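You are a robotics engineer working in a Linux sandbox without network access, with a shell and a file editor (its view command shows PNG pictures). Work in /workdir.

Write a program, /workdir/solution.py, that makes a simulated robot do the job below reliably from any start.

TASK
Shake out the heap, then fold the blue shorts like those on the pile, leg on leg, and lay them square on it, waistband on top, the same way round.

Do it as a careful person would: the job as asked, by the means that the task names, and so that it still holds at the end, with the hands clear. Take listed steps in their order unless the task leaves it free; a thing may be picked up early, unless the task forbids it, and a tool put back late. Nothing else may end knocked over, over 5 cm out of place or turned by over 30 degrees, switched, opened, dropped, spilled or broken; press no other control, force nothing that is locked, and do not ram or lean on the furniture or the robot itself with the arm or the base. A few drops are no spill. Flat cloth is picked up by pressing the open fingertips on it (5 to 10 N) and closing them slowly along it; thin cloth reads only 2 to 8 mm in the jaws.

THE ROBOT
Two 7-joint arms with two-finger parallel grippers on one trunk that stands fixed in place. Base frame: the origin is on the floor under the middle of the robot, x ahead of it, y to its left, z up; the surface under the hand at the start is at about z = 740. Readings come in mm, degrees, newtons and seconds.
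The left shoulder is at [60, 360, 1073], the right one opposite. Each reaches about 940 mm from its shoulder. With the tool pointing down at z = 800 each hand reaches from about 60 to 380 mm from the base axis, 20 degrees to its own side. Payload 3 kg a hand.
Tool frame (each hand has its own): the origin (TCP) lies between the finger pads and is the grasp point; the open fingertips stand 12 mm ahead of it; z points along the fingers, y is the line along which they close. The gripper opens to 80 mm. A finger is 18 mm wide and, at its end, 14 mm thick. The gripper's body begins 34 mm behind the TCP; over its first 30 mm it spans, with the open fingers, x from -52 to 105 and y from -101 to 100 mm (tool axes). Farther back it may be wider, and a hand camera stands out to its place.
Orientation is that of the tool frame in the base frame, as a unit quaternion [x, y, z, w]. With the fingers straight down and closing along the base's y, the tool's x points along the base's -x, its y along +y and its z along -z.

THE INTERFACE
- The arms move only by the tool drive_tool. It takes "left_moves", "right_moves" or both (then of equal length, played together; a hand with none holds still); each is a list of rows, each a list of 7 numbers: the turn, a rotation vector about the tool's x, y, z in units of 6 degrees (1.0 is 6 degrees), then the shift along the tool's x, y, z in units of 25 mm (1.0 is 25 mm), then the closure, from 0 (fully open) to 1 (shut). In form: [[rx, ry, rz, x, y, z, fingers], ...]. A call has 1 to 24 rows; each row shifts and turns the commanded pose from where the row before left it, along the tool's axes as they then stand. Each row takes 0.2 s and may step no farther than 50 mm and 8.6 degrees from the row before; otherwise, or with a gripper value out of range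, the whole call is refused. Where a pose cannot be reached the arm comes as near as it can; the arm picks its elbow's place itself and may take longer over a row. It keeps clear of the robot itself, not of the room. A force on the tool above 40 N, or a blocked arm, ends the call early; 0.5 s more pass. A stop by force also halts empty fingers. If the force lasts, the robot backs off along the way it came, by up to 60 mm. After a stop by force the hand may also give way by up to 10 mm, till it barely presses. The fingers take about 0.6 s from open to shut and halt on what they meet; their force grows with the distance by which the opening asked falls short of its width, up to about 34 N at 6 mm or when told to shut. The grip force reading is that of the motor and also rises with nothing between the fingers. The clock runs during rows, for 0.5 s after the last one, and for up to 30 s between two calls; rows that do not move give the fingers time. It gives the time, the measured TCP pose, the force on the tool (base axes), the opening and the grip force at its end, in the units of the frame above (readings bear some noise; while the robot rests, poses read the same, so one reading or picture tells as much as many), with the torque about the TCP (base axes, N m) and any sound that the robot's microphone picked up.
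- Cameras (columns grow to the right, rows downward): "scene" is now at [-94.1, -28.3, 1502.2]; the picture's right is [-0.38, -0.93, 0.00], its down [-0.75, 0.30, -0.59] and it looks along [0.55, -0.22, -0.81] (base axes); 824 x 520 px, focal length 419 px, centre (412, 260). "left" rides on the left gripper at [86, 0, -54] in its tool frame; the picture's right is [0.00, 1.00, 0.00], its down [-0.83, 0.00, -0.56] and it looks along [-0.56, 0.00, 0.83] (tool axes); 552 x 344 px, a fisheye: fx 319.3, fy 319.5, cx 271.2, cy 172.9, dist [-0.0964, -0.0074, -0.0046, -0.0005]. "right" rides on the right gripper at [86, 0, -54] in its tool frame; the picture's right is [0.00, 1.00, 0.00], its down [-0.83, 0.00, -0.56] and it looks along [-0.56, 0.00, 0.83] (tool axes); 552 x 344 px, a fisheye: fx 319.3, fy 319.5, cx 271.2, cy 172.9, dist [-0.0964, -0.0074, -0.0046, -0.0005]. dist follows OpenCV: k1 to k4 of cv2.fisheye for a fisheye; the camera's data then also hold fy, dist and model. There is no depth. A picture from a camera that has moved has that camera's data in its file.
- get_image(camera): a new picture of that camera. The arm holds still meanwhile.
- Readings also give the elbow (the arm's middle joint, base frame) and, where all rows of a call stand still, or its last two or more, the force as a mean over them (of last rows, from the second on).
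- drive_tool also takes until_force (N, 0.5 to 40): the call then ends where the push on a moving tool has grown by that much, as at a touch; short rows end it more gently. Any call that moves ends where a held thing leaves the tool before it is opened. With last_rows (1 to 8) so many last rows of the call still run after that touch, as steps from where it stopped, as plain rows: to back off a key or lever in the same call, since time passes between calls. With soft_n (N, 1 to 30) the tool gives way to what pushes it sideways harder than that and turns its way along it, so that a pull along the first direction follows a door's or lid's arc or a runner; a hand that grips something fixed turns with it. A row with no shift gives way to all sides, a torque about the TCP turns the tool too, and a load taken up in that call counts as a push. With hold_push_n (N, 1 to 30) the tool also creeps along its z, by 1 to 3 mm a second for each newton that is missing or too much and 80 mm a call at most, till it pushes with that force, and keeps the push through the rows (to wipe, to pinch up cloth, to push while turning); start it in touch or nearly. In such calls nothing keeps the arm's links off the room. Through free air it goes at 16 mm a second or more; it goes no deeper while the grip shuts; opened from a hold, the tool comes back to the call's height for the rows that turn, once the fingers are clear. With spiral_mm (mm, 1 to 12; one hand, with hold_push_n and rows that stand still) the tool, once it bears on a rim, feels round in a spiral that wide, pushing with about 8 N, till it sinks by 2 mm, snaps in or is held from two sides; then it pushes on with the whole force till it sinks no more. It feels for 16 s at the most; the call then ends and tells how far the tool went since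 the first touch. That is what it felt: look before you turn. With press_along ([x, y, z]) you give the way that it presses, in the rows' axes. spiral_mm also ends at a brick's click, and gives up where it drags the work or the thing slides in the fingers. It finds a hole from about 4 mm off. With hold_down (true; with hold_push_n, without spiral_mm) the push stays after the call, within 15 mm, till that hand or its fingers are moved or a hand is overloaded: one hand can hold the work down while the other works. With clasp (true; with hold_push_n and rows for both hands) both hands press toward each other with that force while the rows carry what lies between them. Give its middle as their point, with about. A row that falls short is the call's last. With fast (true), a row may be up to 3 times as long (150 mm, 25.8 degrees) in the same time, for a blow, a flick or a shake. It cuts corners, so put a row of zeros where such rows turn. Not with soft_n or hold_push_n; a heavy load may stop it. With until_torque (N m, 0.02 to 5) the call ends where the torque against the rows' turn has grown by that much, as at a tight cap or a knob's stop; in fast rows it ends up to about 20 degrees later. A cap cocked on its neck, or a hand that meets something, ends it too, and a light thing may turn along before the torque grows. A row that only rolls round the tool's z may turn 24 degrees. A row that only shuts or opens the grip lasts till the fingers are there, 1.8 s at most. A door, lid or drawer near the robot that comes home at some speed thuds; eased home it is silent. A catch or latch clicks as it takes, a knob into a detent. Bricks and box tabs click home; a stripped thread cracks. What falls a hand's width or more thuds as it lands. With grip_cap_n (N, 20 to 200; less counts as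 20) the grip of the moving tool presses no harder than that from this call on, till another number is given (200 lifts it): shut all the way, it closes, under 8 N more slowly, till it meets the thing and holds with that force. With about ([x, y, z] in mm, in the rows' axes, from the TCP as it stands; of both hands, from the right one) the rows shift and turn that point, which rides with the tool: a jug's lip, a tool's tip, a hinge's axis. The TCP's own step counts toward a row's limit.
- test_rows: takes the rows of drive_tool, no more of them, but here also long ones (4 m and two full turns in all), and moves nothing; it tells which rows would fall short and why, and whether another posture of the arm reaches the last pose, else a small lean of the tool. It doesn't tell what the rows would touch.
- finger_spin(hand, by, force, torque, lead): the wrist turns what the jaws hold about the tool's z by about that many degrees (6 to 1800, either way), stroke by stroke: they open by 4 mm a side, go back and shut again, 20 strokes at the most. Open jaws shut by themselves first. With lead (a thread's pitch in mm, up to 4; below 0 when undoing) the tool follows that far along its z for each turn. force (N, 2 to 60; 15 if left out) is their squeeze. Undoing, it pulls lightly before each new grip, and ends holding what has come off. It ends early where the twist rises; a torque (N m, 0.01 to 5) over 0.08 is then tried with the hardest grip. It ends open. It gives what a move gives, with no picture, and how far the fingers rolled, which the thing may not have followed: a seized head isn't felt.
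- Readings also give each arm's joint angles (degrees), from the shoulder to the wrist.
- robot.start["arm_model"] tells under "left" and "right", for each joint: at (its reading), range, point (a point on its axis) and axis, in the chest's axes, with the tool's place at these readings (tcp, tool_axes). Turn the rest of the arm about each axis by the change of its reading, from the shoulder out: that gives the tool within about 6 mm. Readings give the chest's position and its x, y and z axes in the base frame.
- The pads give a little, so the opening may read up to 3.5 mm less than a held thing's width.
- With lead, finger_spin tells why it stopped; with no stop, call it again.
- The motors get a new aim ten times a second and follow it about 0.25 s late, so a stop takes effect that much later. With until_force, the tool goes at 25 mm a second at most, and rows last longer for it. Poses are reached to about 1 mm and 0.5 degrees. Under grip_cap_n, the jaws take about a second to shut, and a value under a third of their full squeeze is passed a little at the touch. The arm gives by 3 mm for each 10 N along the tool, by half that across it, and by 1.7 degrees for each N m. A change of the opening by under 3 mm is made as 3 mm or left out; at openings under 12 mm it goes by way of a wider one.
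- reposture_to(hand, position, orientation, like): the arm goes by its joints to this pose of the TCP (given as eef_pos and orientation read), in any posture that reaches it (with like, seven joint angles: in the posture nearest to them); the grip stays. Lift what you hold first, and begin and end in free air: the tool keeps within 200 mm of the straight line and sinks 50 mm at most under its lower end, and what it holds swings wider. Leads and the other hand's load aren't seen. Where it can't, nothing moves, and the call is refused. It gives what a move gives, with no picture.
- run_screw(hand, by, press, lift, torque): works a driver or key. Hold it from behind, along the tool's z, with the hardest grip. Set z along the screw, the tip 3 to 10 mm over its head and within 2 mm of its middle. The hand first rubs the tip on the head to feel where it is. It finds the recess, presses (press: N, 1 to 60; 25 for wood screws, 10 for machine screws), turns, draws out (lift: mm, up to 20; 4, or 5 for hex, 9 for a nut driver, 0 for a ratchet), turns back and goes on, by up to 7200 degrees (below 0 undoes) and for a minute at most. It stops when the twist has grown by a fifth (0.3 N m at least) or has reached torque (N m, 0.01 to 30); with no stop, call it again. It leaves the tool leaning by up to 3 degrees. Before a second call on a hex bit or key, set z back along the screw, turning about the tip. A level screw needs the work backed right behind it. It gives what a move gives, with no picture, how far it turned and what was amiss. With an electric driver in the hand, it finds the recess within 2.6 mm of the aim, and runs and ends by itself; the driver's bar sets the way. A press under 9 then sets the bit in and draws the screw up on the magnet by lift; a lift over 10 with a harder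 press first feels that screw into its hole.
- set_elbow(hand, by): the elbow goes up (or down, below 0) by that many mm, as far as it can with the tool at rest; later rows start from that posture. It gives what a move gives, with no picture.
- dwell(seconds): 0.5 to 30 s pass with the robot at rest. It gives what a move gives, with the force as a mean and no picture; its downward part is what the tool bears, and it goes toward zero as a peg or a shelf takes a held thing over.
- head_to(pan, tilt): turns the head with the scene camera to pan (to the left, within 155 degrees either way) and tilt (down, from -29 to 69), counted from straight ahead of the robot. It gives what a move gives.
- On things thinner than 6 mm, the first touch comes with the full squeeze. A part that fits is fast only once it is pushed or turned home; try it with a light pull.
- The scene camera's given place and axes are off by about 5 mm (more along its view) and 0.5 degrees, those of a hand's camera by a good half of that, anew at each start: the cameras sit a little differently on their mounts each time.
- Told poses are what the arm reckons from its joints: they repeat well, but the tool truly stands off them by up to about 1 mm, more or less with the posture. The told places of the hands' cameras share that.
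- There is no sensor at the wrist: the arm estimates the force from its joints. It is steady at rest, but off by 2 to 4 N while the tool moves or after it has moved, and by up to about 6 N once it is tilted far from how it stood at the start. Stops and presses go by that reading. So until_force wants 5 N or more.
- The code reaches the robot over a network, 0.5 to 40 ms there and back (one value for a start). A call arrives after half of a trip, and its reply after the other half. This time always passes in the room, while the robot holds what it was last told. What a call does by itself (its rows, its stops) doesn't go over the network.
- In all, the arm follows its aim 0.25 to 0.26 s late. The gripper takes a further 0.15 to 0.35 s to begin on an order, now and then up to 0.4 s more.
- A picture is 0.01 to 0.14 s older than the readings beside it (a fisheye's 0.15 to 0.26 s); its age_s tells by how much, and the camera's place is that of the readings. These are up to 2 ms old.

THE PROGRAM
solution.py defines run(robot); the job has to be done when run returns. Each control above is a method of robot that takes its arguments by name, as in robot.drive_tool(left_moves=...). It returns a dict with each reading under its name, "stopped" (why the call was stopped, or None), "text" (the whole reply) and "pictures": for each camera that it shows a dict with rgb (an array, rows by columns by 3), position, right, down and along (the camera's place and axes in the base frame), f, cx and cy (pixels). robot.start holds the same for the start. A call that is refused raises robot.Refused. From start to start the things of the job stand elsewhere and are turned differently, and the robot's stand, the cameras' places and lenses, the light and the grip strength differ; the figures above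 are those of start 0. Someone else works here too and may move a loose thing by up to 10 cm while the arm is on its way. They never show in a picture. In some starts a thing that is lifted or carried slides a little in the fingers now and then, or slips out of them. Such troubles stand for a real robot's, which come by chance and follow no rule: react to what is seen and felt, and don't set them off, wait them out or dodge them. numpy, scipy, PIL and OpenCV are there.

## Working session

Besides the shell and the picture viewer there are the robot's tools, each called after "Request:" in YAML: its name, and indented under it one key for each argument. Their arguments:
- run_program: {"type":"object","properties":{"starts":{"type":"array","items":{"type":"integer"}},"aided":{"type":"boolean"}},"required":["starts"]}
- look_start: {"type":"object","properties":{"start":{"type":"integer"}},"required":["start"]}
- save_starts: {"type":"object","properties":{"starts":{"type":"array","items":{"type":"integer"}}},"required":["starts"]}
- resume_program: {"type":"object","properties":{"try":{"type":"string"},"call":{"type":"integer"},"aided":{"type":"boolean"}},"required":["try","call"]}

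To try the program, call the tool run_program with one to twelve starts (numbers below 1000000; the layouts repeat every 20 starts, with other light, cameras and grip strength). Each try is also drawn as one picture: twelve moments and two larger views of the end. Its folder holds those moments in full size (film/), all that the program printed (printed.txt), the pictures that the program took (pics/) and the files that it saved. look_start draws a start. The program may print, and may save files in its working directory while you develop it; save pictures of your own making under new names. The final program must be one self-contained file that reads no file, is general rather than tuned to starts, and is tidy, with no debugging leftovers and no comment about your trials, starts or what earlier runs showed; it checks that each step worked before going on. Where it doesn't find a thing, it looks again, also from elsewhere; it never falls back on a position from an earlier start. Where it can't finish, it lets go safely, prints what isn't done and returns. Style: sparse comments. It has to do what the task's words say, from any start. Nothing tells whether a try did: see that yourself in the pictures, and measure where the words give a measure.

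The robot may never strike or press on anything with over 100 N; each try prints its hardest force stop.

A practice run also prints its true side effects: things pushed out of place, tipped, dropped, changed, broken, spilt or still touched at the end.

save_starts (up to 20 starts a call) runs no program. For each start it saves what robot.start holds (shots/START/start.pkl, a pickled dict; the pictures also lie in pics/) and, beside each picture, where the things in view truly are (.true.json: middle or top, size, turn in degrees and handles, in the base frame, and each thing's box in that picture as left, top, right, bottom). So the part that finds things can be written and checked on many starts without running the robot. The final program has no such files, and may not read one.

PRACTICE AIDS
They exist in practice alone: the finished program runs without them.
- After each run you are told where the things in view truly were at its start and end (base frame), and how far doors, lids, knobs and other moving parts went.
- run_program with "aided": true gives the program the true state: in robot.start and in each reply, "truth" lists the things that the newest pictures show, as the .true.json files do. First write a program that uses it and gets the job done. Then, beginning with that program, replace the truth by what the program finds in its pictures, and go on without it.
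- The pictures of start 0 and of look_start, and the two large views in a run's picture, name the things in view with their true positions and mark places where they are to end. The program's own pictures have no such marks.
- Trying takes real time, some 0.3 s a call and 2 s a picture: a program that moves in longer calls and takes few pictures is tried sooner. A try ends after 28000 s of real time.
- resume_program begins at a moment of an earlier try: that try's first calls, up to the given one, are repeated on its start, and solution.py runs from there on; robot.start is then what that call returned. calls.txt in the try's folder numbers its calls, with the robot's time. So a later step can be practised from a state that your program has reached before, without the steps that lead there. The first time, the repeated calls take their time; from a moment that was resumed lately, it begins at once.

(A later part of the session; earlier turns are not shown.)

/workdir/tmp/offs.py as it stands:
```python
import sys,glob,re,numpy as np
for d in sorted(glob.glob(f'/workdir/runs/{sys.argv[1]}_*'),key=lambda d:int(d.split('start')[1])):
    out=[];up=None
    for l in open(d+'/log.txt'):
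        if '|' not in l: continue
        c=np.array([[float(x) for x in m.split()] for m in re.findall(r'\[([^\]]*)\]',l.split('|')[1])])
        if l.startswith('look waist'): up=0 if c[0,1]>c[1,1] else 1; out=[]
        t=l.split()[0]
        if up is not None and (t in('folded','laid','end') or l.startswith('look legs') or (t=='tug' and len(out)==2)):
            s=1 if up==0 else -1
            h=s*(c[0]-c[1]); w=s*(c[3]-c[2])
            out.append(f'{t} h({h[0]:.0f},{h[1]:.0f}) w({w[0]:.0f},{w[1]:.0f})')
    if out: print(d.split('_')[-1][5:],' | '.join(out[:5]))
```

Request:
run_program:
  starts: [20,21,22,23,25,26,28,30,33,34,35,38]
  aided: true

```text
start 20: the program ran to its end; ended at 229 s after 127 calls; force stops 0; side effects: none; picture: runs/026_start20/film.png
truly, at the start (base frame, mm): blue work shorts middle [463.0, -174.0, 774.0], its own corners (two of the hem, then the upper outer ends) [[484.0, -218.0, 741.0], [495.0, -105.0, 741.0], [501.0, -96.0, 766.0], [502.0, -213.0, 762.0]], the middle of its top edge [462.0, -90.0, 784.0], 18% lying open; folded work shorts middle [558.0, 233.0, 764.0], turned -88.0 degrees; folded work shorts middle [549.0, 230.0, 748.0], turned -90.0 degrees
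truly, at the end (base frame, mm): blue work shorts middle [536.0, -214.0, 771.0], its own corners (two of the hem, then the upper outer ends) [[426.0, -194.0, 742.0], [463.0, -279.0, 741.0], [682.0, -276.0, 744.0], [550.0, -129.0, 744.0]], the middle of its top edge [648.0, -227.0, 741.0], 21% lying open; folded work shorts middle [558.0, 233.0, 764.0], turned -88.0 degrees; folded work shorts middle [549.0, 230.0, 748.0], turned -90.0 degrees

start 21: the program ran to its end; ended at 252 s after 129 calls; force stops 0; side effects: none; picture: runs/026_start21/film.png
truly, at the start (base frame, mm): blue work shorts middle [444.0, -144.0, 773.0], its own corners (two of the hem, then the upper outer ends) [[398.0, -134.0, 741.0], [407.0, -263.0, 741.0], [512.0, -262.0, 745.0], [537.0, -114.0, 742.0]], the middle of its top edge [464.0, -220.0, 741.0], 18% lying open; folded work shorts middle [498.0, 197.0, 764.0], turned -79.0 degrees; folded work shorts middle [491.0, 199.0, 748.0], turned -81.0 degrees
truly, at the end (base frame, mm): blue work shorts middle [536.0, -227.0, 768.0], its own corners (two of the hem, then the upper outer ends) [[448.0, -166.0, 741.0], [403.0, -250.0, 749.0], [680.0, -281.0, 750.0], [568.0, -172.0, 742.0]], the middle of its top edge [650.0, -276.0, 745.0], 20% lying open; folded work shorts middle [498.0, 197.0, 764.0], turned -79.0 degrees; folded work shorts middle [491.0, 199.0, 748.0], turned -81.0 degrees

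start 22: the program ran to its end; ended at 226 s after 126 calls; force stops 0; side effects: none; picture: runs/026_start22/film.png
truly, at the start (base frame, mm): blue work shorts middle [444.0, -144.0, 773.0], its own corners (two of the hem, then the upper outer ends) [[398.0, -134.0, 741.0], [407.0, -263.0, 741.0], [512.0, -262.0, 745.0], [537.0, -114.0, 742.0]], the middle of its top edge [464.0, -220.0, 741.0], 18% lying open; folded work shorts middle [510.0, 204.0, 764.0], turned -77.0 degrees; folded work shorts middle [502.0, 207.0, 748.0], turned -79.0 degrees
truly, at the end (base frame, mm): blue work shorts middle [555.0, -228.0, 779.0], its own corners (two of the hem, then the upper outer ends) [[469.0, -280.0, 746.0], [500.0, -274.0, 748.0], [676.0, -274.0, 742.0], [652.0, -268.0, 749.0]], the middle of its top edge [632.0, -149.0, 744.0], 16% lying open; folded work shorts middle [510.0, 204.0, 764.0], turned -77.0 degrees; folded work shorts middle [502.0, 207.0, 748.0], turned -79.0 degrees

start 23: the program ran to its end; ended at 239 s after 127 calls; force stops 0; side effects: none; picture: runs/026_start23/film.png
truly, at the start (base frame, mm): blue work shorts middle [463.0, -174.0, 774.0], its own corners (two of the hem, then the upper outer ends) [[484.0, -218.0, 741.0], [495.0, -105.0, 741.0], [501.0, -96.0, 766.0], [502.0, -213.0, 762.0]], the middle of its top edge [462.0, -90.0, 784.0], 18% lying open; folded work shorts middle [548.0, 244.0, 764.0], turned -86.0 degrees; folded work shorts middle [540.0, 243.0, 748.0], turned -87.0 degrees
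truly, at the end (base frame, mm): blue work shorts middle [539.0, -219.0, 777.0], its own corners (two of the hem, then the upper outer ends) [[450.0, -156.0, 742.0], [447.0, -287.0, 749.0], [593.0, -245.0, 786.0], [508.0, -177.0, 753.0]], the middle of its top edge [576.0, -121.0, 743.0], 17% lying open; folded work shorts middle [548.0, 245.0, 764.0], turned -86.0 degrees; folded work shorts middle [540.0, 243.0, 748.0], turned -87.0 degrees

start 25: the program ran to its end; ended at 225 s after 126 calls; force stops 0; side effects: none; picture: runs/026_start25/film.png
truly, at the start (base frame, mm): blue work shorts middle [456.0, -185.0, 773.0], its own corners (two of the hem, then the upper outer ends) [[502.0, -196.0, 741.0], [493.0, -67.0, 741.0], [388.0, -67.0, 745.0], [363.0, -216.0, 742.0]], the middle of its top edge [436.0, -110.0, 741.0], 18% lying open; folded work shorts middle [476.0, 155.0, 764.0], turned -93.0 degrees; folded work shorts middle [465.0, 154.0, 748.0], turned -95.0 degrees
truly, at the end (base frame, mm): blue work shorts middle [554.0, -227.0, 775.0], its own corners (two of the hem, then the upper outer ends) [[441.0, -260.0, 745.0], [461.0, -267.0, 746.0], [684.0, -239.0, 741.0], [659.0, -283.0, 757.0]], the middle of its top edge [634.0, -190.0, 751.0], 17% lying open; folded work shorts middle [476.0, 155.0, 764.0], turned -93.0 degrees; folded work shorts middle [465.0, 154.0, 748.0], turned -95.0 degrees

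start 26: the program ran to its end; ended at 371 s after 198 calls; force stops 0; side effects: none; picture: runs/026_start26/film.png
truly, at the start (base frame, mm): blue work shorts middle [444.0, -144.0, 773.0], its own corners (two of the hem, then the upper outer ends) [[398.0, -134.0, 741.0], [407.0, -263.0, 741.0], [512.0, -262.0, 745.0], [537.0, -114.0, 742.0]], the middle of its top edge [464.0, -220.0, 741.0], 18% lying open; folded work shorts middle [499.0, 172.0, 764.0], turned -100.0 degrees; folded work shorts middle [492.0, 178.0, 748.0], turned -101.0 degrees
truly, at the end (base frame, mm): blue work shorts middle [557.0, -217.0, 776.0], its own corners (two of the hem, then the upper outer ends) [[461.0, -260.0, 743.0], [440.0, -285.0, 755.0], [709.0, -221.0, 751.0], [687.0, -196.0, 741.0]], the middle of its top edge [557.0, -160.0, 742.0], 20% lying open; folded work shorts middle [499.0, 172.0, 764.0], turned -100.0 degrees; folded work shorts middle [492.0, 178.0, 748.0], turned -101.0 degrees

start 28: the program ran to its end; ended at 351 s after 179 calls; force stops 0; side effects: none; picture: runs/026_start28/film.png
truly, at the start (base frame, mm): blue work shorts middle [456.0, -185.0, 773.0], its own corners (two of the hem, then the upper outer ends) [[502.0, -196.0, 741.0], [493.0, -67.0, 741.0], [388.0, -67.0, 745.0], [363.0, -216.0, 742.0]], the middle of its top edge [436.0, -110.0, 741.0], 18% lying open; folded work shorts middle [554.0, 175.0, 764.0], turned -92.0 degrees; folded work shorts middle [544.0, 172.0, 748.0], turned -93.0 degrees
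truly, at the end (base frame, mm): blue work shorts middle [513.0, -273.0, 744.0], its own corners (two of the hem, then the upper outer ends) [[297.0, 21.0, 749.0], [268.0, -554.0, 750.0], [733.0, -479.0, 751.0], [755.0, -103.0, 759.0]], the middle of its top edge [748.0, -285.0, 745.0], 94% lying open; folded work shorts middle [554.0, 175.0, 764.0], turned -92.0 degrees; folded work shorts middle [544.0, 172.0, 748.0], turned -93.0 degrees

start 30: the program ran to its end; ended at 243 s after 128 calls; force stops 0; side effects: none; picture: runs/026_start30/film.png
truly, at the start (base frame, mm): blue work shorts middle [463.0, -174.0, 774.0], its own corners (two of the hem, then the upper outer ends) [[484.0, -218.0, 741.0], [495.0, -105.0, 741.0], [501.0, -96.0, 766.0], [502.0, -213.0, 762.0]], the middle of its top edge [462.0, -90.0, 784.0], 18% lying open; folded work shorts middle [532.0, 216.0, 764.0], turned -93.0 degrees; folded work shorts middle [521.0, 216.0, 748.0], turned -95.0 degrees
truly, at the end (base frame, mm): blue work shorts middle [554.0, -213.0, 771.0], its own corners (two of the hem, then the upper outer ends) [[477.0, -167.0, 745.0], [462.0, -286.0, 758.0], [611.0, -286.0, 753.0], [586.0, -164.0, 741.0]], the middle of its top edge [701.0, -189.0, 748.0], 21% lying open; folded work shorts middle [532.0, 216.0, 764.0], turned -93.0 degrees; folded work shorts middle [521.0, 216.0, 748.0], turned -95.0 degrees

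start 33: the program ran to its end; ended at 235 s after 129 calls; force stops 0; side effects: none; picture: runs/026_start33/film.png
truly, at the start (base frame, mm): blue work shorts middle [437.0, -156.0, 774.0], its own corners (two of the hem, then the upper outer ends) [[416.0, -112.0, 741.0], [405.0, -224.0, 741.0], [399.0, -234.0, 766.0], [399.0, -117.0, 762.0]], the middle of its top edge [438.0, -239.0, 784.0], 18% lying open; folded work shorts middle [560.0, 153.0, 764.0], turned -95.0 degrees; folded work shorts middle [549.0, 155.0, 748.0], turned -96.0 degrees
truly, at the end (base frame, mm): blue work shorts middle [554.0, -210.0, 774.0], its own corners (two of the hem, then the upper outer ends) [[432.0, -242.0, 744.0], [452.0, -240.0, 746.0], [693.0, -257.0, 749.0], [694.0, -257.0, 746.0]], the middle of its top edge [675.0, -189.0, 741.0], 20% lying open; folded work shorts middle [560.0, 153.0, 764.0], turned -95.0 degrees; folded work shorts middle [549.0, 155.0, 748.0], turned -96.0 degrees

start 34: the program ran to its end; ended at 372 s after 187 calls; force stops 1, the hardest at 40 N; side effects: none; picture: runs/026_start34/film.png
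truly, at the start (base frame, mm): blue work shorts middle [456.0, -185.0, 773.0], its own corners (two of the hem, then the upper outer ends) [[502.0, -196.0, 741.0], [493.0, -67.0, 741.0], [388.0, -67.0, 745.0], [363.0, -216.0, 742.0]], the middle of its top edge [436.0, -110.0, 741.0], 18% lying open; folded work shorts middle [550.0, 201.0, 764.0], turned -82.0 degrees
truly, at the end (base frame, mm): blue work shorts middle [526.0, -272.0, 747.0], its own corners (two of the hem, then the upper outer ends) [[720.0, -567.0, 764.0], [781.0, -4.0, 767.0], [315.0, -71.0, 745.0], [299.0, -437.0, 754.0]], the middle of its top edge [306.0, -258.0, 746.0], 78% lying open; folded work shorts middle [550.0, 201.0, 764.0], turned -82.0 degrees; folded work shorts middle [542.0, 202.0, 748.0], turned -83.0 degrees

start 35: the program ran to its end; ended at 367 s after 195 calls; force stops 0; side effects: none; picture: runs/026_start35/film.png
truly, at the start (base frame, mm): blue work shorts middle [463.0, -174.0, 774.0], its own corners (two of the hem, then the upper outer ends) [[484.0, -218.0, 741.0], [495.0, -105.0, 741.0], [501.0, -96.0, 766.0], [502.0, -213.0, 762.0]], the middle of its top edge [462.0, -90.0, 784.0], 18% lying open; folded work shorts middle [518.0, 186.0, 764.0], turned -100.0 degrees; folded work shorts middle [511.0, 193.0, 748.0], turned -101.0 degrees
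truly, at the end (base frame, mm): blue work shorts middle [522.0, -225.0, 778.0], its own corners (two of the hem, then the upper outer ends) [[432.0, -164.0, 742.0], [474.0, -313.0, 741.0], [639.0, -249.0, 750.0], [596.0, -114.0, 742.0]], the middle of its top edge [653.0, -295.0, 746.0], 21% lying open; folded work shorts middle [518.0, 186.0, 764.0], turned -100.0 degrees; folded work shorts middle [511.0, 193.0, 748.0], turned -101.0 degrees

start 38: the program ran to its end; ended at 240 s after 127 calls; force stops 0; side effects: none; picture: runs/026_start38/film.png
truly, at the start (base frame, mm): blue work shorts middle [437.0, -156.0, 774.0], its own corners (two of the hem, then the upper outer ends) [[416.0, -112.0, 741.0], [405.0, -224.0, 741.0], [399.0, -233.0, 766.0], [399.0, -117.0, 762.0]], the middle of its top edge [438.0, -239.0, 784.0], 18% lying open; folded work shorts middle [559.0, 146.0, 764.0], turned -98.0 degrees; folded work shorts middle [550.0, 151.0, 748.0], turned -99.0 degrees
truly, at the end (base frame, mm): blue work shorts middle [556.0, -221.0, 769.0], its own corners (two of the hem, then the upper outer ends) [[454.0, -265.0, 741.0], [433.0, -204.0, 742.0], [591.0, -200.0, 743.0], [623.0, -251.0, 741.0]], the middle of its top edge [694.0, -197.0, 741.0], 21% lying open; folded work shorts middle [559.0, 146.0, 764.0], turned -98.0 degrees; folded work shorts middle [550.0, 151.0, 748.0], turned -99.0 degrees
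```

```bash
cd /workdir/tmp; python3 brief.py 026; python3 offs.py 026 | cut -d'|' -f2,5; python3 ends2.py 026
```

```text
026_start20 
  #3 heap 49 .18 p3.9 t269 p6.3>2.4 t549 p2.4 p2.4 p3.6/2.4 s540 L=h1+13 R=h0+79 
  #50 tips 181 .72 p2.7/2.4 s331 L=w1+14 R=w0+40 
  #71 waist 226 [360 285 -19 226 478 337 241 182 492 345 257 191] .92 p8.4/8.1>2.1/3.0 
  #90 legs 123 [473 123 187 243 272 312 2].5 p10.2/4.2>8.7/2.4 laid#105(8.7/2.4) END#112 [-4 2 1 19 ] top812 p6.6 
  #127 fetched 51.21
026_start21 
  #3 heap 46 .18 p6.8 t422 p3.4 t501 p2.7 p2.7 p3.1/2.7 s540 L=h1+10 R=h0+107 
  #50 tips 174 .7 p8.5/6.5 p2.0/2.0 s345 L=w1+18 R=w0+15 
  #72 waist 229 [373 284 -5 229 478 352 251 186 478 343 246 186] .94 p8.5/8.2>2.7/8.2 
  #92 legs 120 [462 120 198 247 272 313 3].5 p8.2/8.2 laid#107(4.8/7.1) END#114 [ 8 12 2 21 ] top805 p3.7 
  #129 fetched 50.2
026_start22 
  #3 heap 45 .18 p7.3 t404 p3.1 t509 p2.9 p3.1/2.9 s540 L=h1+34 R=h0+49 
  #50 tips 171 .71 p2.0/4.2>2.0/2.0 s325 L=w1+18 R=w0+23 
  #71 waist 219 [355 274 -9 219 471 336 239 182 480 335 235 190] .92 p8.8/8.1>2.6/7.7 
  #90 legs 116 [464 116 189 238 265 301 3].48 p6.2/7.5>4.2/4.0 laid#104(4.2/3.5) END#111 [ 9 19 8 -6 ] top808 p4.6 
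  #126 fetched 42.16
026_start23 
  #3 heap 49 .18 p8.1 t278 p3.4 t577 p3.1 p4.0/3.1 s539 L=h1+82 R=h0+19 
  #49 tips 169 .69 p1.9/2.2 s346 L=w1+19 R=w0+37 
  #71 waist 220 [350 281 -13 220 484 342 235 186 486 331 230 189] .91 p9.3/8.4>7.8/8.1 
  #90 legs 122 [464 122 190 248 280 310 2].5 p6.2/9.6>5.9/3.4 laid#105(5.6/3.4) END#112 [ 1 19 7 12 ] top808 p8.4 
  #127 fetched 46.17
026_start25 
  #3 heap 44 .18 p3.9 t246 p2.2 t481 p2.2 p2.8/2.2 s538 L=h1+8 R=h0+96 
  #49 tips 163 .66 p10.4/10.1 p2.2/1.4 s299 L=w1+13 R=w0+26 
  #71 waist 224 [347 283 -18 224 481 345 247 182 475 336 242 184] .92 p3.1/3.9 
  #90 legs 117 [462 117 182 247 278 304 2].48 p8.7/3.6>3.6/3.4 laid#104(3.6/3.4) END#111 [ 8 23 -3 7 ] top804 p4.8 
  #126 fetched 46.17
026_start26 
  #3 heap 45 .18 p8.2 t433 p8.8 t552 p2.9 p2.9/2.9 s541 L=w1+114 R=h0+20 
  #50 tips 125 .51 p3.5/3.4 s456 L=w0+18 R=h0+16 
  #71 hems 178 .74 p3.7 t267 p4.2 t470 p4.0 p4.2/4.0 s539 L=h0+6 R=h1+40 
  #117 tips 175 .71 p7.2/2.2>1.9/2.1 s353 L=w0+19 R=w1+20 
  #140 waist 229 [378 286 -5 229 482 339 235 184 473 342 239 188] .95 p8.5/8.6>3.0/8.6 
  #160 legs 123 [466 123 190 250 284 330 2].51 p8.6/2.6>5.8/2.6 laid#175(5.6/2.6) END#182 [-3 30 14 4 ] top811 p8.8 
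  #198 fetched 50.2
026_start28 
  #3 heap 44 .18 p3.9 t233 p3.0 t423 p3.9 t462 p3.7 p3.7 p3.5/3.7 s541 L=h0+5 R=w1+121 
  #65 tips 128 .51 p3.9/3.2 s449 L=h0+12 R=w0+8 
  #88 hems 197 .81 p7.1 t344 p2.8 t591 p2.8 p2.8 p3.5/2.8 s539 L=w0+9 R=h1+8 
  #135 tips 144 .59 p3.0/4.1 s538 L=h0+8 R=h1+4 
  #157 hems 173 .71 p2.8/1.8 s339 L=w0+23 R=w1+20
026_start30 
  #3 heap 49 .18 p4.1 t286 p4.0 t572 p3.7 p4.2/3.7>2.1/3.7 s540 L=h1+57 R=h0+18 
  #51 tips 200 .8 p6.8/4.1>3.2/2.3 s326 L=w1+27 R=w0+43 
  #72 waist 224 [356 288 -22 224 489 343 248 183 488 335 242 186] .92 p6.8/8.8>3.0/8.8 
  #91 legs 119 [470 119 183 237 266 300 2].48 p11.2/7.8>10.6/4.0 laid#106(10.1/4.0) END#113 [ 3 13 0 1 ] top813 p5.5 
  #128 fetched 53.21
026_start33 
  #3 heap 49 .18 p7.8 t233 p3.7 t557 p3.7 p3.5/3.7 s540 L=h1+8 R=h0+28 
  #49 tips 194 .77 p3.0/7.6>2.8/1.8 s322 L=w1+20 R=w0+30 
  #71 waist 222 [353 284 -8 222 474 341 245 185 489 334 235 187] .91 p10.1/10.3 p2.3/7.8 
  #92 legs 121 [468 121 186 242 272 316 2].49 p17.2 p9.2/4.6>3.7/4.6 laid#107(3.7/4.4) END#114 [ 2 6 6 12 ] top805 p4.6 
  #129 fetched 50.2
026_start34 
  #3 heap 44 .18 p6.5 t212 p2.7 t434 p4.0 t524 p4.0 p4.0 p3.1/4.0 s540 L=h0+9 R=h1+126 
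  #66 tips 165 .66 p2.7/0.0 p2.7 p2.7/4.0 s523 L=w0+6 R=h1+114 
  #95 hems 135 .54 p1.9 t440 p3.8 t542 p3.6 p4.2/3.6 s540 L=h1+16 R=h0+28 
  #141 tips 167 .68 p2.1/9.7 s322 L=w1+17 R=w0+22 
  #164 waist 209 [350 284 -16 209 478 339 243 182 494 300 192 197] .85 p4.4/1.9 s540 L=h1+8 R=h0+45
026_start35 
  #3 heap 49 .18 p7.4 t248 p3.2 t603 p3.2 p3.2/3.2 s539 L=h0+13 R=h1+7 
  #49 tips 196 .79 p10.2/2.9 s363 L=w0+17 R=w0+380 
  #72 waist 91 .37 p3.8 t365 p4.8 t562 p3.8 p5.1/3.8 s541 L=h1+55 R=h0+4 
  #118 tips 175 .7 p2.9/2.9 s331 L=w1+16 R=w0+17 
  #139 waist 228 [368 286 -1 228 479 348 249 184 488 347 243 188] .93 p2.6/7.7>2.6/3.8 
  #158 legs 123 [474 123 200 247 278 322 3].5 p8.6/11.2>7.0/4.8 laid#173(3.8/4.5) END#180 [ 7 4 -3 6 ] top805 p9.3 
  #195 fetched 53.21
026_start38 
  #3 heap 48 .18 p8.4 t318 p6.1>3.0 t570 p2.9 p2.9 p4.2/2.9 s539 L=h0+27 R=h1+40 
  #50 tips 187 .75 p9.0/2.7 s342 L=w0+20 R=w1+18 
  #71 waist 226 [362 286 -2 226 481 337 238 183 477 346 245 187] .93 p2.5/3.8 
  #91 legs 121 [464 121 196 246 272 315 5].49 p11.5/7.0>10.8/3.8 laid#105(8.1/3.8) END#112 [ 5 18 2 16 ] top805 p4.3 
  #127 fetched 51.21
 look h(15,12) w(10,-7) | end h(23,50) w(24,41)
 look h(7,21) w(-4,13) | end h(-26,32) w(-1,25)
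 look h(16,2) w(18,-0) | end h(-55,4) w(4,22)
 look h(17,14) w(11,12) | end h(-2,69) w(31,60)
 look h(17,-17) w(5,-11) | end h(-22,16) w(22,23)
 look h(14,15) w(-2,25) | end h(-23,38) w(28,70)
 look h(5,11) w(15,-5) | end h(-22,15) w(21,37)
 look h(6,33) w(15,-4) | end h(-23,40) w(9,21)
 look h(4,10) w(3,17) | end h(-42,19) w(13,33)
 look h(4,29) w(-2,11) | end h(-18,41) w(14,38)
```

View /workdir/tmp/o.png

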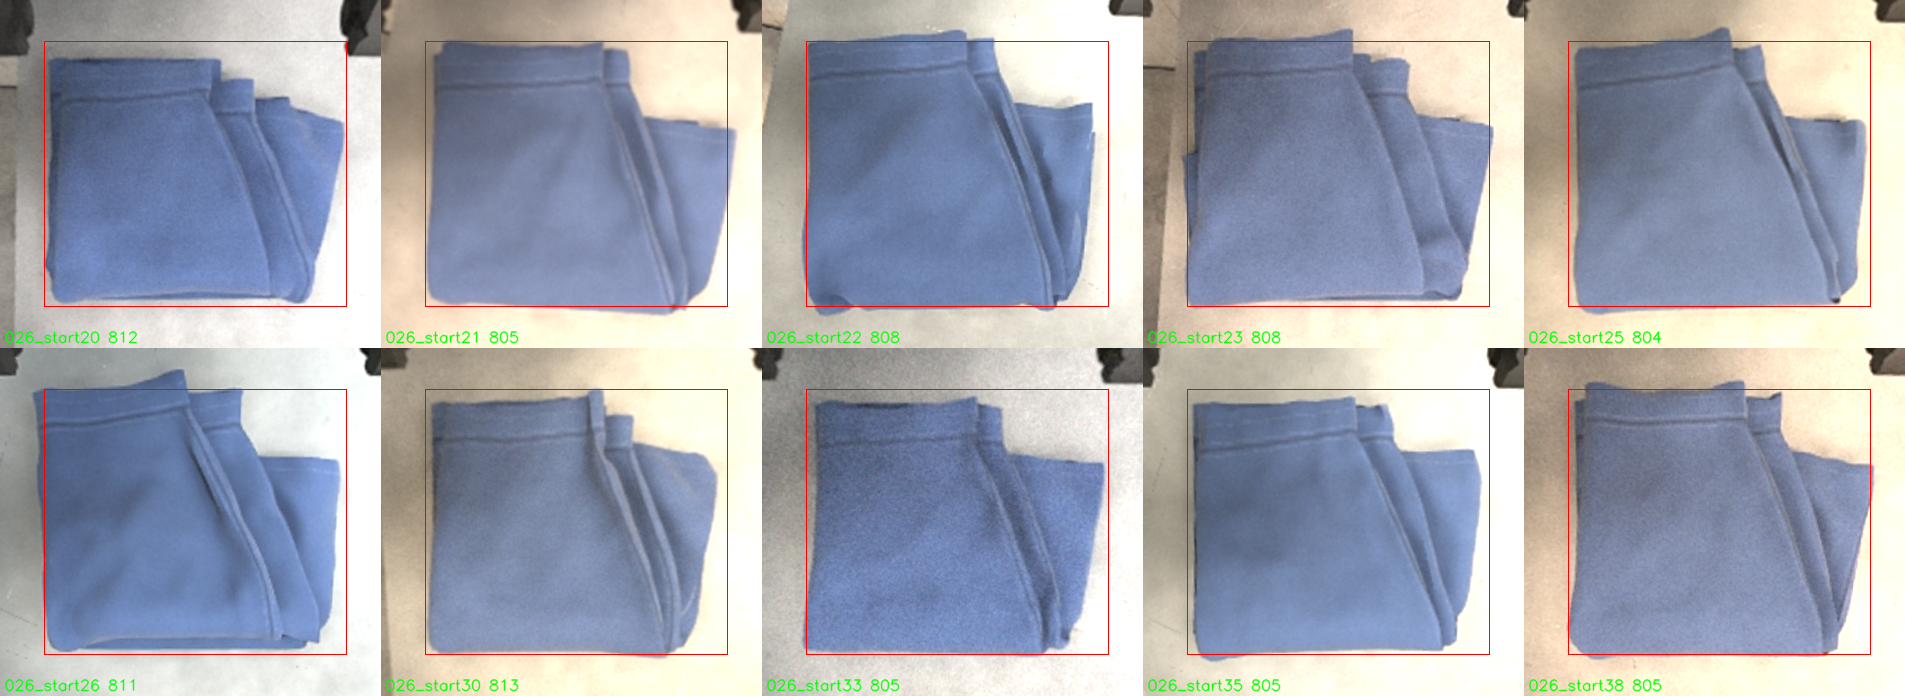

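```bash
cd /workdir; cat mk.sh; wc -l src/*.py; cat src/a_arms.py
```

```text
#!/bin/bash
cd /workdir; cat src/a_arms.py src/b_eyes.py src/c_job.py src/z_dev.py $1 > solution.py; python3 -c "import solution"
  233 src/a_arms.py
  230 src/b_eyes.py
  311 src/c_job.py
   53 src/z_dev.py
  827 total
"""Shake out a heap of shorts, fold them leg on leg and lay them on the pile."""
from contextlib import suppress
from itertools import permutations

import cv2
import numpy as np
from scipy.ndimage import gaussian_filter1d, maximum_filter1d
from scipy.spatial.transform import Rotation

HANDS = ("left", "right")
SHOULDER = {"left": np.array([60.0, 360, 1073]), "right": np.array([60.0, -360, 1073])}
WRIST_RANGE = (255, 702)
TABLE = 740
WALL = 872  # the gripper's body stays on this side of it
TOUCH = TABLE + 16  # TCP height with the fingertips on flat cloth
UP = np.array([0, 0, 1.0])


class Setback(Exception):
    """A step did not work; the job goes on from a new look."""


def unit(v):
    return np.asarray(v, float) / max(np.linalg.norm(v), 1e-9)


def heading(v):
    return float(np.degrees(np.arctan2(v[1], v[0])))


def towards(degrees):
    return np.array([np.cos(np.radians(degrees)), np.sin(np.radians(degrees))])


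def left_of(v):
    return np.array([-v[1], v[0]])


def above(xy, z):
    return np.array([xy[0], xy[1], z], float)


def turn(axis, degrees):
    return Rotation.from_euler(axis, degrees, degrees=True).as_matrix()


def down(yaw=0, lean=0, roll=0):
    """Fingers down, closing along y; lean tips them forward, roll to the left."""
    return turn("z", yaw) @ turn("y", -lean) @ turn("x", roll) @ np.diag([-1.0, 1, -1])


def rotation_between(a, b):
    return Rotation.from_matrix(a.T @ b).as_rotvec(degrees=True)


def wrist_distance(hand, position, frame):
    arm = position - 207 * frame[:, 2] - SHOULDER[hand]
    along = arm @ frame[:, 2]
    return np.hypot(along, np.sqrt(max(arm @ arm - along ** 2, 0)) - 88)


def within_reach(hand, position, frame):
    """The frame, tilted just as much as the arm needs to get there."""
    nearest, farthest = WRIST_RANGE
    distance = wrist_distance(hand, position, frame)
    if nearest <= distance <= farthest:
        return frame
    sign = 1 if distance > farthest else -1
    axis = sign * unit(np.cross(-UP, position - SHOULDER[hand]))
    low, high = 0.0, np.radians(50 if sign > 0 else 35)
    for _ in range(10):
        middle = (low + high) / 2
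        distance = wrist_distance(hand, position, Rotation.from_rotvec(axis * middle).as_matrix() @ frame)
        if distance > farthest if sign > 0 else distance < nearest:
            low = middle
        else:
            high = middle
    return Rotation.from_rotvec(axis * high).as_matrix() @ frame


def clear_of_wall(position, frame):
    body = np.array([(x, y, -34) for x in (-52, 105) for y in (-101, 101)])
    return position[0] + (body @ frame[0]).max() < WALL


def pinch_frame(hand, xy, yaw, lean, roll):
    """The frame nearest to that yaw and lean that reaches the table at xy, or None."""
    position = above(xy, TOUCH)
    for twist in sorted(range(-60, 61, 10), key=abs):
        for tilt in sorted(range(-20, 21, 2), key=lambda tilt: abs(tilt - lean)):
            frame = down(yaw + twist, tilt, roll)
            if WRIST_RANGE[0] <= wrist_distance(hand, position, frame) <= WRIST_RANGE[1] and clear_of_wall(position, frame):
                return frame
    return None


def reachable(hand, position, frame):
    tilted = within_reach(hand, position, frame)
    return np.linalg.norm(rotation_between(down(heading(-frame[:, 0])), tilted)) < 24 and clear_of_wall(position, tilted)


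def opened(width):
    return 1 - width / 80


class Arms:
    """Moves the hands through waypoints (position, frame, closure); None keeps a value."""

    def __init__(self, robot):
        self.robot = robot
        self.state = robot.start
        self.closure = {hand: float(self.width(hand) < 15) for hand in HANDS}

    def at(self, hand):
        return np.array(self.state[hand + "_eef_pos"], float)

    def frame(self, hand):
        return Rotation.from_quat(self.state[hand + "_orientation"]).as_matrix()

    def width(self, hand):
        return self.state[hand + "_width"]

    def holds(self, hand):
        return self.closure[hand] == 1 and 0.7 < self.width(hand) < 30

    def span(self):
        return float(np.linalg.norm(self.at("left") - self.at("right")))

    def picture(self, hand):
        return self.robot.get_image(camera=hand)["pictures"][hand]

    def raise_elbow(self, hand):
        with suppress(self.robot.Refused):
            self.state = self.robot.set_elbow(hand=hand, by=200)

    def shoulder_twist(self, hand):
        return abs(self.state[hand + "_joint angles"][2])

    def unwind(self, hand):
        """Brings a twisted arm back to the posture it began in."""
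        if self.shoulder_twist(hand) > 45:
            with suppress(self.robot.Refused):
                self.state = self.robot.reposture_to(
                    hand=hand, position=self.state[hand + "_eef_pos"], orientation=self.state[hand + "_orientation"],
                    like=self.robot.start[hand + "_joint angles"])

    def play(self, tracks, **options):
        """Runs the rows; True if a stop that was reckoned with ended them."""
        held = [hand for hand in HANDS if self.holds(hand) and not (hand in tracks and "hold_push_n" in options)]
        for first in range(0, len(next(iter(tracks.values()))), 24):
            moves = {}
            for hand, track in tracks.items():
                position, frame, rows = self.at(hand), self.frame(hand), []
                for goal, goal_frame, closure in track[first:first + 24]:
                    shift = frame.T @ (goal - position) / 25
                    rows.append([float(v) for v in (*rotation_between(frame, goal_frame) / 6, *shift, closure)])
                    position, frame = goal, goal_frame
                moves[hand + "_moves"] = rows
            try:
                self.state = self.robot.drive_tool(**moves, **options)
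            except self.robot.Refused as refusal:
                raise Setback(f"a move was refused: {refusal}")
            for hand in tracks:
                self.closure[hand] = moves[hand + "_moves"][-1][6]
            for hand in held:
                if self.closure[hand] == 1 and not self.holds(hand):
                    raise Setback(f"the cloth slipped from the {hand} hand")
            if self.state["stopped"]:
                if "until_force" in options or "hold_push_n" in options:
                    return True
                raise Setback(f"a move was stopped: {self.state['stopped']}")
            for hand, track in tracks.items():
                error = self.at(hand) - track[first:first + 24][-1][0]
                if np.linalg.norm(error[:2] if "hold_push_n" in options else error) > 20:
                    raise Setback(f"the {hand} hand fell short")
        return False

    def move(self, step=47, rest=0, **options):
        ways = {hand: options.pop(hand) for hand in HANDS if hand in options}
        ways = {hand: way if isinstance(way, list) else [way] for hand, way in ways.items()}
        if step > 49:
            options["fast"] = True
        most = 22 if step > 49 else 8
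        start = {hand: (self.at(hand), self.frame(hand), self.closure[hand]) for hand in ways}
        last, tracks = dict(start), {hand: [] for hand in ways}
        for leg in range(max(map(len, ways.values()))):
            goal = {}
            for hand, way in ways.items():
                given = (*way[min(leg, len(way) - 1)], None, None)
                position, frame, closure = (old if new is None else new for old, new in zip(start[hand], given))
                goal[hand] = (np.array(position, float), frame, closure)
            count = max(1, *(int(np.ceil(max(np.linalg.norm(goal[h][0] - start[h][0]) / step,
                                             np.linalg.norm(rotation_between(start[h][1], goal[h][1])) / most)))
                             for h in ways))
            shares, done = list(np.arange(count, 0, -1) / count), 0.0
            while shares:
                row = {hand: self.between(hand, start[hand], goal[hand], shares[-1]) for hand in ways}
                turned = max(np.linalg.norm(rotation_between(last[hand][1], row[hand][1])) for hand in ways)
                if turned > most + 0.3 and shares[-1] - done > 1e-3:
                    shares.append((done + shares[-1]) / 2)
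                    continue
                done, last = shares.pop(), row
                for hand in ways:
                    tracks[hand].append(row[hand])
            start = goal
        return self.play({hand: track + track[-1:] * rest for hand, track in tracks.items()}, **options)

    @staticmethod
    def between(hand, start, goal, share):
        position = start[0] + share * (goal[0] - start[0])
        frame = start[1] @ Rotation.from_rotvec(share * rotation_between(start[1], goal[1]), degrees=True).as_matrix()
        closure = goal[2] if share == 1 else start[2] + share * (goal[2] - start[2])
        return position, within_reach(hand, position, frame), closure

    def move_pair(self, middles, span, **options):
        """Carries an edge that hangs between the hands, across the robot's front."""
        side = np.array([0, span / 2, 0])
        return self.move(left=[(middle + side, down(-90)) for middle in np.array(middles, float)],
                         right=[(middle - side, down(90)) for middle in np.array(middles, float)], **options)

    def press_and_shut(self, hands):
        """Presses the open fingertips on the cloth and closes them slowly along it."""
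        for _ in range(4):
            self.play({hand: [(self.at(hand), self.frame(hand), self.closure[hand])] * 3 for hand in hands},
                      hold_push_n=8)
            if all(self.state[hand + "_ft_force"][2] > 5 for hand in hands):
                break
        # Folds that slide out of the closing jaws end a call early.
        for rows in (5, 2, 1, 1):
            self.play({hand: [(self.at(hand), self.frame(hand), closure) for closure in
                              np.linspace(opened(self.width(hand)), 1, rows + 1)[1:]] for hand in hands}, hold_push_n=8)
            if not self.state["stopped"]:
                return
```

```bash
cd /workdir; cat src/b_eyes.py
```

```text
BENCH = (225, 880, -690, 440)
WAIST = 380


def project(picture, points):
    rays = points - np.asarray(picture["position"])
    x, y, z = (rays @ np.asarray(picture[axis]) for axis in ("right", "down", "along"))
    radius = np.hypot(x, y) + 1e-9
    angle = np.arctan2(radius, z)
    bent = angle * np.polyval([*picture["dist"][::-1], 1], angle ** 2)
    scale = np.where(angle < 0.92, bent, 10) / radius
    return np.stack([picture["cx"] + picture["f"] * scale * x, picture["cy"] + picture["fy"] * scale * y], -1)


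class View:
    """A hand camera's picture, laid out on a level plane."""

    def __init__(self, picture, box=BENCH, z=TABLE + 4, cell=2.0):
        self.cell = cell
        self.xy = np.stack(np.meshgrid(np.arange(box[0], box[1], cell), np.arange(box[2], box[3], cell),
                                       indexing="ij"), -1)
        pixels = project(picture, np.dstack([self.xy, np.full(self.xy.shape[:2], z)])).astype(np.float32)
        rgb = cv2.GaussianBlur(picture["rgb"].astype(np.float32), (0, 0), 0.9)
        self.rgb = cv2.remap(rgb, pixels[..., 0], pixels[..., 1], cv2.INTER_LINEAR)
        rows, columns = rgb.shape[:2]
        self.seen = ((pixels >= 1) & (pixels <= (columns - 2, rows - 2))).all(-1)
        logs = np.log(self.rgb + 4)
        self.tint = logs[..., 2:] - logs[..., :2]

    def table_tint(self):
        x, y = self.xy[..., 0], self.xy[..., 1]
        tints = self.tint[self.seen & (x > 280) & (x < 850) & (y > -600) & (y < 410) & (self.rgb.min(-1) > 35)]
        return np.median(tints[tints[:, 0] <= np.percentile(tints[:, 0], 50)], axis=0)

    def blue(self, table_tint):
        mask = (self.tint - table_tint > (0.22, 0.13)).all(-1) & self.seen & (self.rgb.max(-1) > 10)
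        kernel = np.ones((3, 3), np.uint8)
        mask = cv2.morphologyEx(mask.astype(np.uint8), cv2.MORPH_OPEN, kernel)
        return cv2.morphologyEx(mask, cv2.MORPH_CLOSE, kernel) > 0

    def inside(self, polygon, margin=0):
        mask = np.zeros(self.seen.shape, np.uint8)
        cells = np.round((polygon - self.xy[0, 0]) / self.cell)[:, ::-1].astype(np.int32)
        cv2.fillPoly(mask, [cells], 1)
        if margin:
            cv2.polylines(mask, [cells], True, int(margin > 0), int(2 * abs(margin) / self.cell))
        return mask > 0

    def shapes(self, mask, least=3000):
        """The patches of a mask, the largest first."""
        contours, _ = cv2.findContours(mask.astype(np.uint8), cv2.RETR_EXTERNAL, cv2.CHAIN_APPROX_NONE)
        found = [Shape(self, contour[:, 0, ::-1] * self.cell + self.xy[0, 0]) for contour in contours
                 if cv2.contourArea(contour) * self.cell ** 2 > least]
        return sorted(found, key=lambda shape: -shape.area)


class Shape:
    """A patch of cloth in base x and y; its outline runs anticlockwise in steps of STEP."""

    STEP = 2.0

    def __init__(self, view, contour):
        self.view, self.mask = view, view.inside(contour)
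        self.points = view.xy[self.mask]
        self.area = len(self.points) * view.cell ** 2
        self.middle = self.points.mean(0)
        if cv2.contourArea(contour.astype(np.float32), oriented=True) < 0:
            contour = contour[::-1]
        ring = gaussian_filter1d(contour, 3 / view.cell, axis=0, mode="wrap")
        ring = np.vstack([ring, ring[:1]])
        run = np.r_[0, np.cumsum(np.linalg.norm(np.diff(ring, axis=0), axis=1))]
        steps = np.arange(0, run[-1], self.STEP)
        self.outline = np.stack([np.interp(steps, run, ring[:, axis]) for axis in (0, 1)], -1)

    def rim(self, index):
        return self.outline[index % len(self.outline)]

    def extreme(self, direction, where=slice(None)):
        points = self.outline[where]
        reach = points @ unit(direction)
        return points[reach > reach.max() - 1.5].mean(0)

    def farthest_from(self, point):
        return self.outline[np.argmax(np.linalg.norm(self.outline - point, axis=1))]

    def pointing(self, tip):
        """The way a tip of the shape points."""
        return unit(tip - self.points[np.linalg.norm(self.points - tip, axis=1) < 60].mean(0))

    def thickest(self):
        depth = cv2.distanceTransform(np.pad(self.mask, 1).astype(np.uint8), cv2.DIST_L2, 5)[1:-1, 1:-1]
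        return self.view.xy[np.unravel_index(np.argmax(depth), depth.shape)]

    def corners(self):
        """Outline index -> degrees turned, for each convex corner."""
        ring = self.outline @ (1, 1j)
        turned = np.angle((np.roll(ring, -14) - ring) / (ring - np.roll(ring, 14)), deg=True)
        peaks = (turned > 35) & (turned == maximum_filter1d(turned, 21, mode="wrap"))
        return {index: turned[index] for index in np.flatnonzero(peaks)}

    def straight_side(self, facing, where=slice(None)):
        """Outward normal of the longest straight side that faces about that heading."""
        normals = towards(facing + np.arange(-25, 25, 0.5)).T
        reach = self.outline[where] @ normals.T
        gaps = np.percentile(reach, 97, axis=0) - reach
        return normals[np.argmax(np.exp(-(gaps / 4) ** 2).sum(0))]

    def reach(self, origin, along, outward, steps):
        """How far the shape reaches outward, at each of those steps along a line."""
        s, t = (self.points - origin) @ along, (self.points - origin) @ outward
        return np.array([t[np.abs(s - step) < 3].max(initial=-999) for step in steps])


class Grip:
    """A place to pinch: a point of an edge, and that edge's outward direction.

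    With side 1 or -1 the point is the corner that ends the edge on its left or right; with side 0 it is a tip.
    The TCP goes depth inside the edge."""

    def __init__(self, point, outward, side=None, depth=0, opening=50, lean=0, roll=0, inset=22):
        self.point, self.outward, self.side = np.array(point, float), unit(outward), side
        self.depth, self.opening, self.lean, self.roll, self.inset = depth, opening, lean, roll, inset

    def place(self, shape):
        """The point of this shape's edge to take, or None if the shape does not fit."""
        along = left_of(self.outward)
        near = shape.points[np.linalg.norm(shape.points - self.point, axis=1) < 55]
        if len(near) * shape.view.cell ** 2 < 300:
            return None
        point = self.point
        if self.side is not None:
            reach = near @ unit(self.outward + self.side * along)
            point = near[reach > reach.max() - (2 if self.side else 20)].mean(0) - self.inset * self.side * along
        strip = near[np.abs((near - point) @ along) < 8]
        if not len(strip):
            return None
        point = point + self.outward * ((strip - point) @ self.outward).max()
        return point if np.linalg.norm(point - self.point) < 48 else None


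def tip_grip(shape, tip):
    return Grip(tip, shape.pointing(tip), 0, depth=8, opening=54)


def find_waistband(shape, facing):
    """Grips for both ends of a waist-long side that faces that way, in outline order; or None."""
    corners, found = shape.corners(), []
    for first, last in permutations(corners, 2):
        length = (last - first) % len(shape.outline) * shape.STEP
        chord = shape.rim(last) - shape.rim(first)
        if 270 < length < 425 and np.linalg.norm(chord) > 0.88 * length and -left_of(unit(chord)) @ facing > 0.75:
            found.append((min(corners[first], 90) + min(corners[last], 90) - abs(length - WAIST) / 2, first, last))
    if not found:
        return None
    _, first, last = max(found)
    lean = 14 if np.linalg.norm(shape.rim(last) - shape.rim(first)) < 300 else 0  # keeps the wrists apart
    return (Grip(shape.rim(first), left_of(shape.rim(first + 5) - shape.rim(first + 35)), -1, lean=lean, inset=15),
            Grip(shape.rim(last), left_of(shape.rim(last - 35) - shape.rim(last - 5)), 1, lean=lean, inset=15))


def find_open_shorts(shape):
    """Landmarks of shorts that lie open and flat with the waistband farthest, or None."""
    band = find_waistband(shape, towards(0))
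    if band is None:
        return None
    waist = {-1: band[0].point, 1: band[1].point}
    left, middle = unit(waist[1] - waist[-1]), (waist[1] + waist[-1]) / 2
    legward = left_of(left)
    s, t = (shape.outline - middle) @ legward, (shape.outline - middle) @ left
    between = (s > 150) & (np.abs(t) < 60)
    if not between.any():
        return None
    crotch = shape.extreme(-legward, between)
    sizes = [np.linalg.norm(waist[1] - waist[-1]), (crotch - middle) @ legward, (crotch - middle) @ left, shape.area / 1000]
    hem = {}
    for side in (1, -1):
        leg = side * (shape.outline - crotch) @ left > 0
        hem[side] = shape.extreme(legward + 0.9 * side * left, leg)
        inner = shape.extreme(legward - 0.7 * side * left, leg)
        sizes += [np.linalg.norm(a - b) for a, b in ((hem[side], waist[side]), (hem[side], crotch), (hem[side], inner), (inner, crotch))]
    least = (335, 255, -25, 205, *(435, 322, 218, 150) * 2)
    most = (400, 308, 25, 255, *(508, 372, 275, 215) * 2)
    return {"waist": waist, "hem": hem, "left": left, "sizes": np.array(sizes),
            "flat": np.all(np.less(least, sizes) & np.less(sizes, most))}


class Frame:
    """The box of folded cloth, squared to its straight left side."""

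    def __init__(self, shape, left):
        self.shape, self.left, self.far = shape, left, -left_of(left)
        t = shape.outline @ left
        side = np.median(t[t > t.max() - 12])
        steps = np.arange(60, 150, 10)
        far, near = (way * np.median(shape.reach(side * left, -left, way * self.far, steps)) for way in (1, -1))
        self.corner = near * self.far + side * left
        self.depth, self.width = far - near, side - t.min()

    def at(self, ahead, across):
        """The point that far beyond the near edge and in from the left side."""
        return self.corner + ahead * self.far - across * self.left

    def widths(self, aheads):
        return self.shape.reach(self.corner, self.far, -self.left, aheads)

    def bends(self, aheads):
        """How far the left side strays from its line."""
        return np.abs(self.shape.reach(self.corner, self.far, self.left, aheads))


def find_folded_shorts(shape):
    """The frame of the pile's outline, or None."""
    part = shape.outline[:, 1] > shape.outline[:, 1].max() - 270
    frame = Frame(shape, unit(shape.straight_side(90, part) - left_of(shape.straight_side(180, part))))
    straight = frame.bends(np.arange(25, frame.depth - 20, 10)).max(initial=0) < 9
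    return frame if straight and 245 < frame.depth < 285 and frame.width > 280 else None


def find_doubled_shorts(shape):
    """The frame of shorts that lie leg on leg, waistband farthest and fold to the left; or None."""
    seat = np.abs(shape.outline[:, 0] - shape.outline[:, 0].max() + 165) < 135
    frame = Frame(shape, shape.straight_side(90, seat))
    sizes = [frame.depth, shape.area / 1000, *frame.widths(frame.depth - np.array([25, 150, 245, 400])),
             frame.bends(frame.depth - np.arange(30, 270, 10)).max()]
    frame.sizes = np.array(sizes)
    least, most = (435, 100, 165, 225, 250, 292, -1), (490, 134, 222, 280, 305, 345, 14)
    frame.ok = np.all(np.less(least, sizes) & np.less(sizes, most))
    return frame
```

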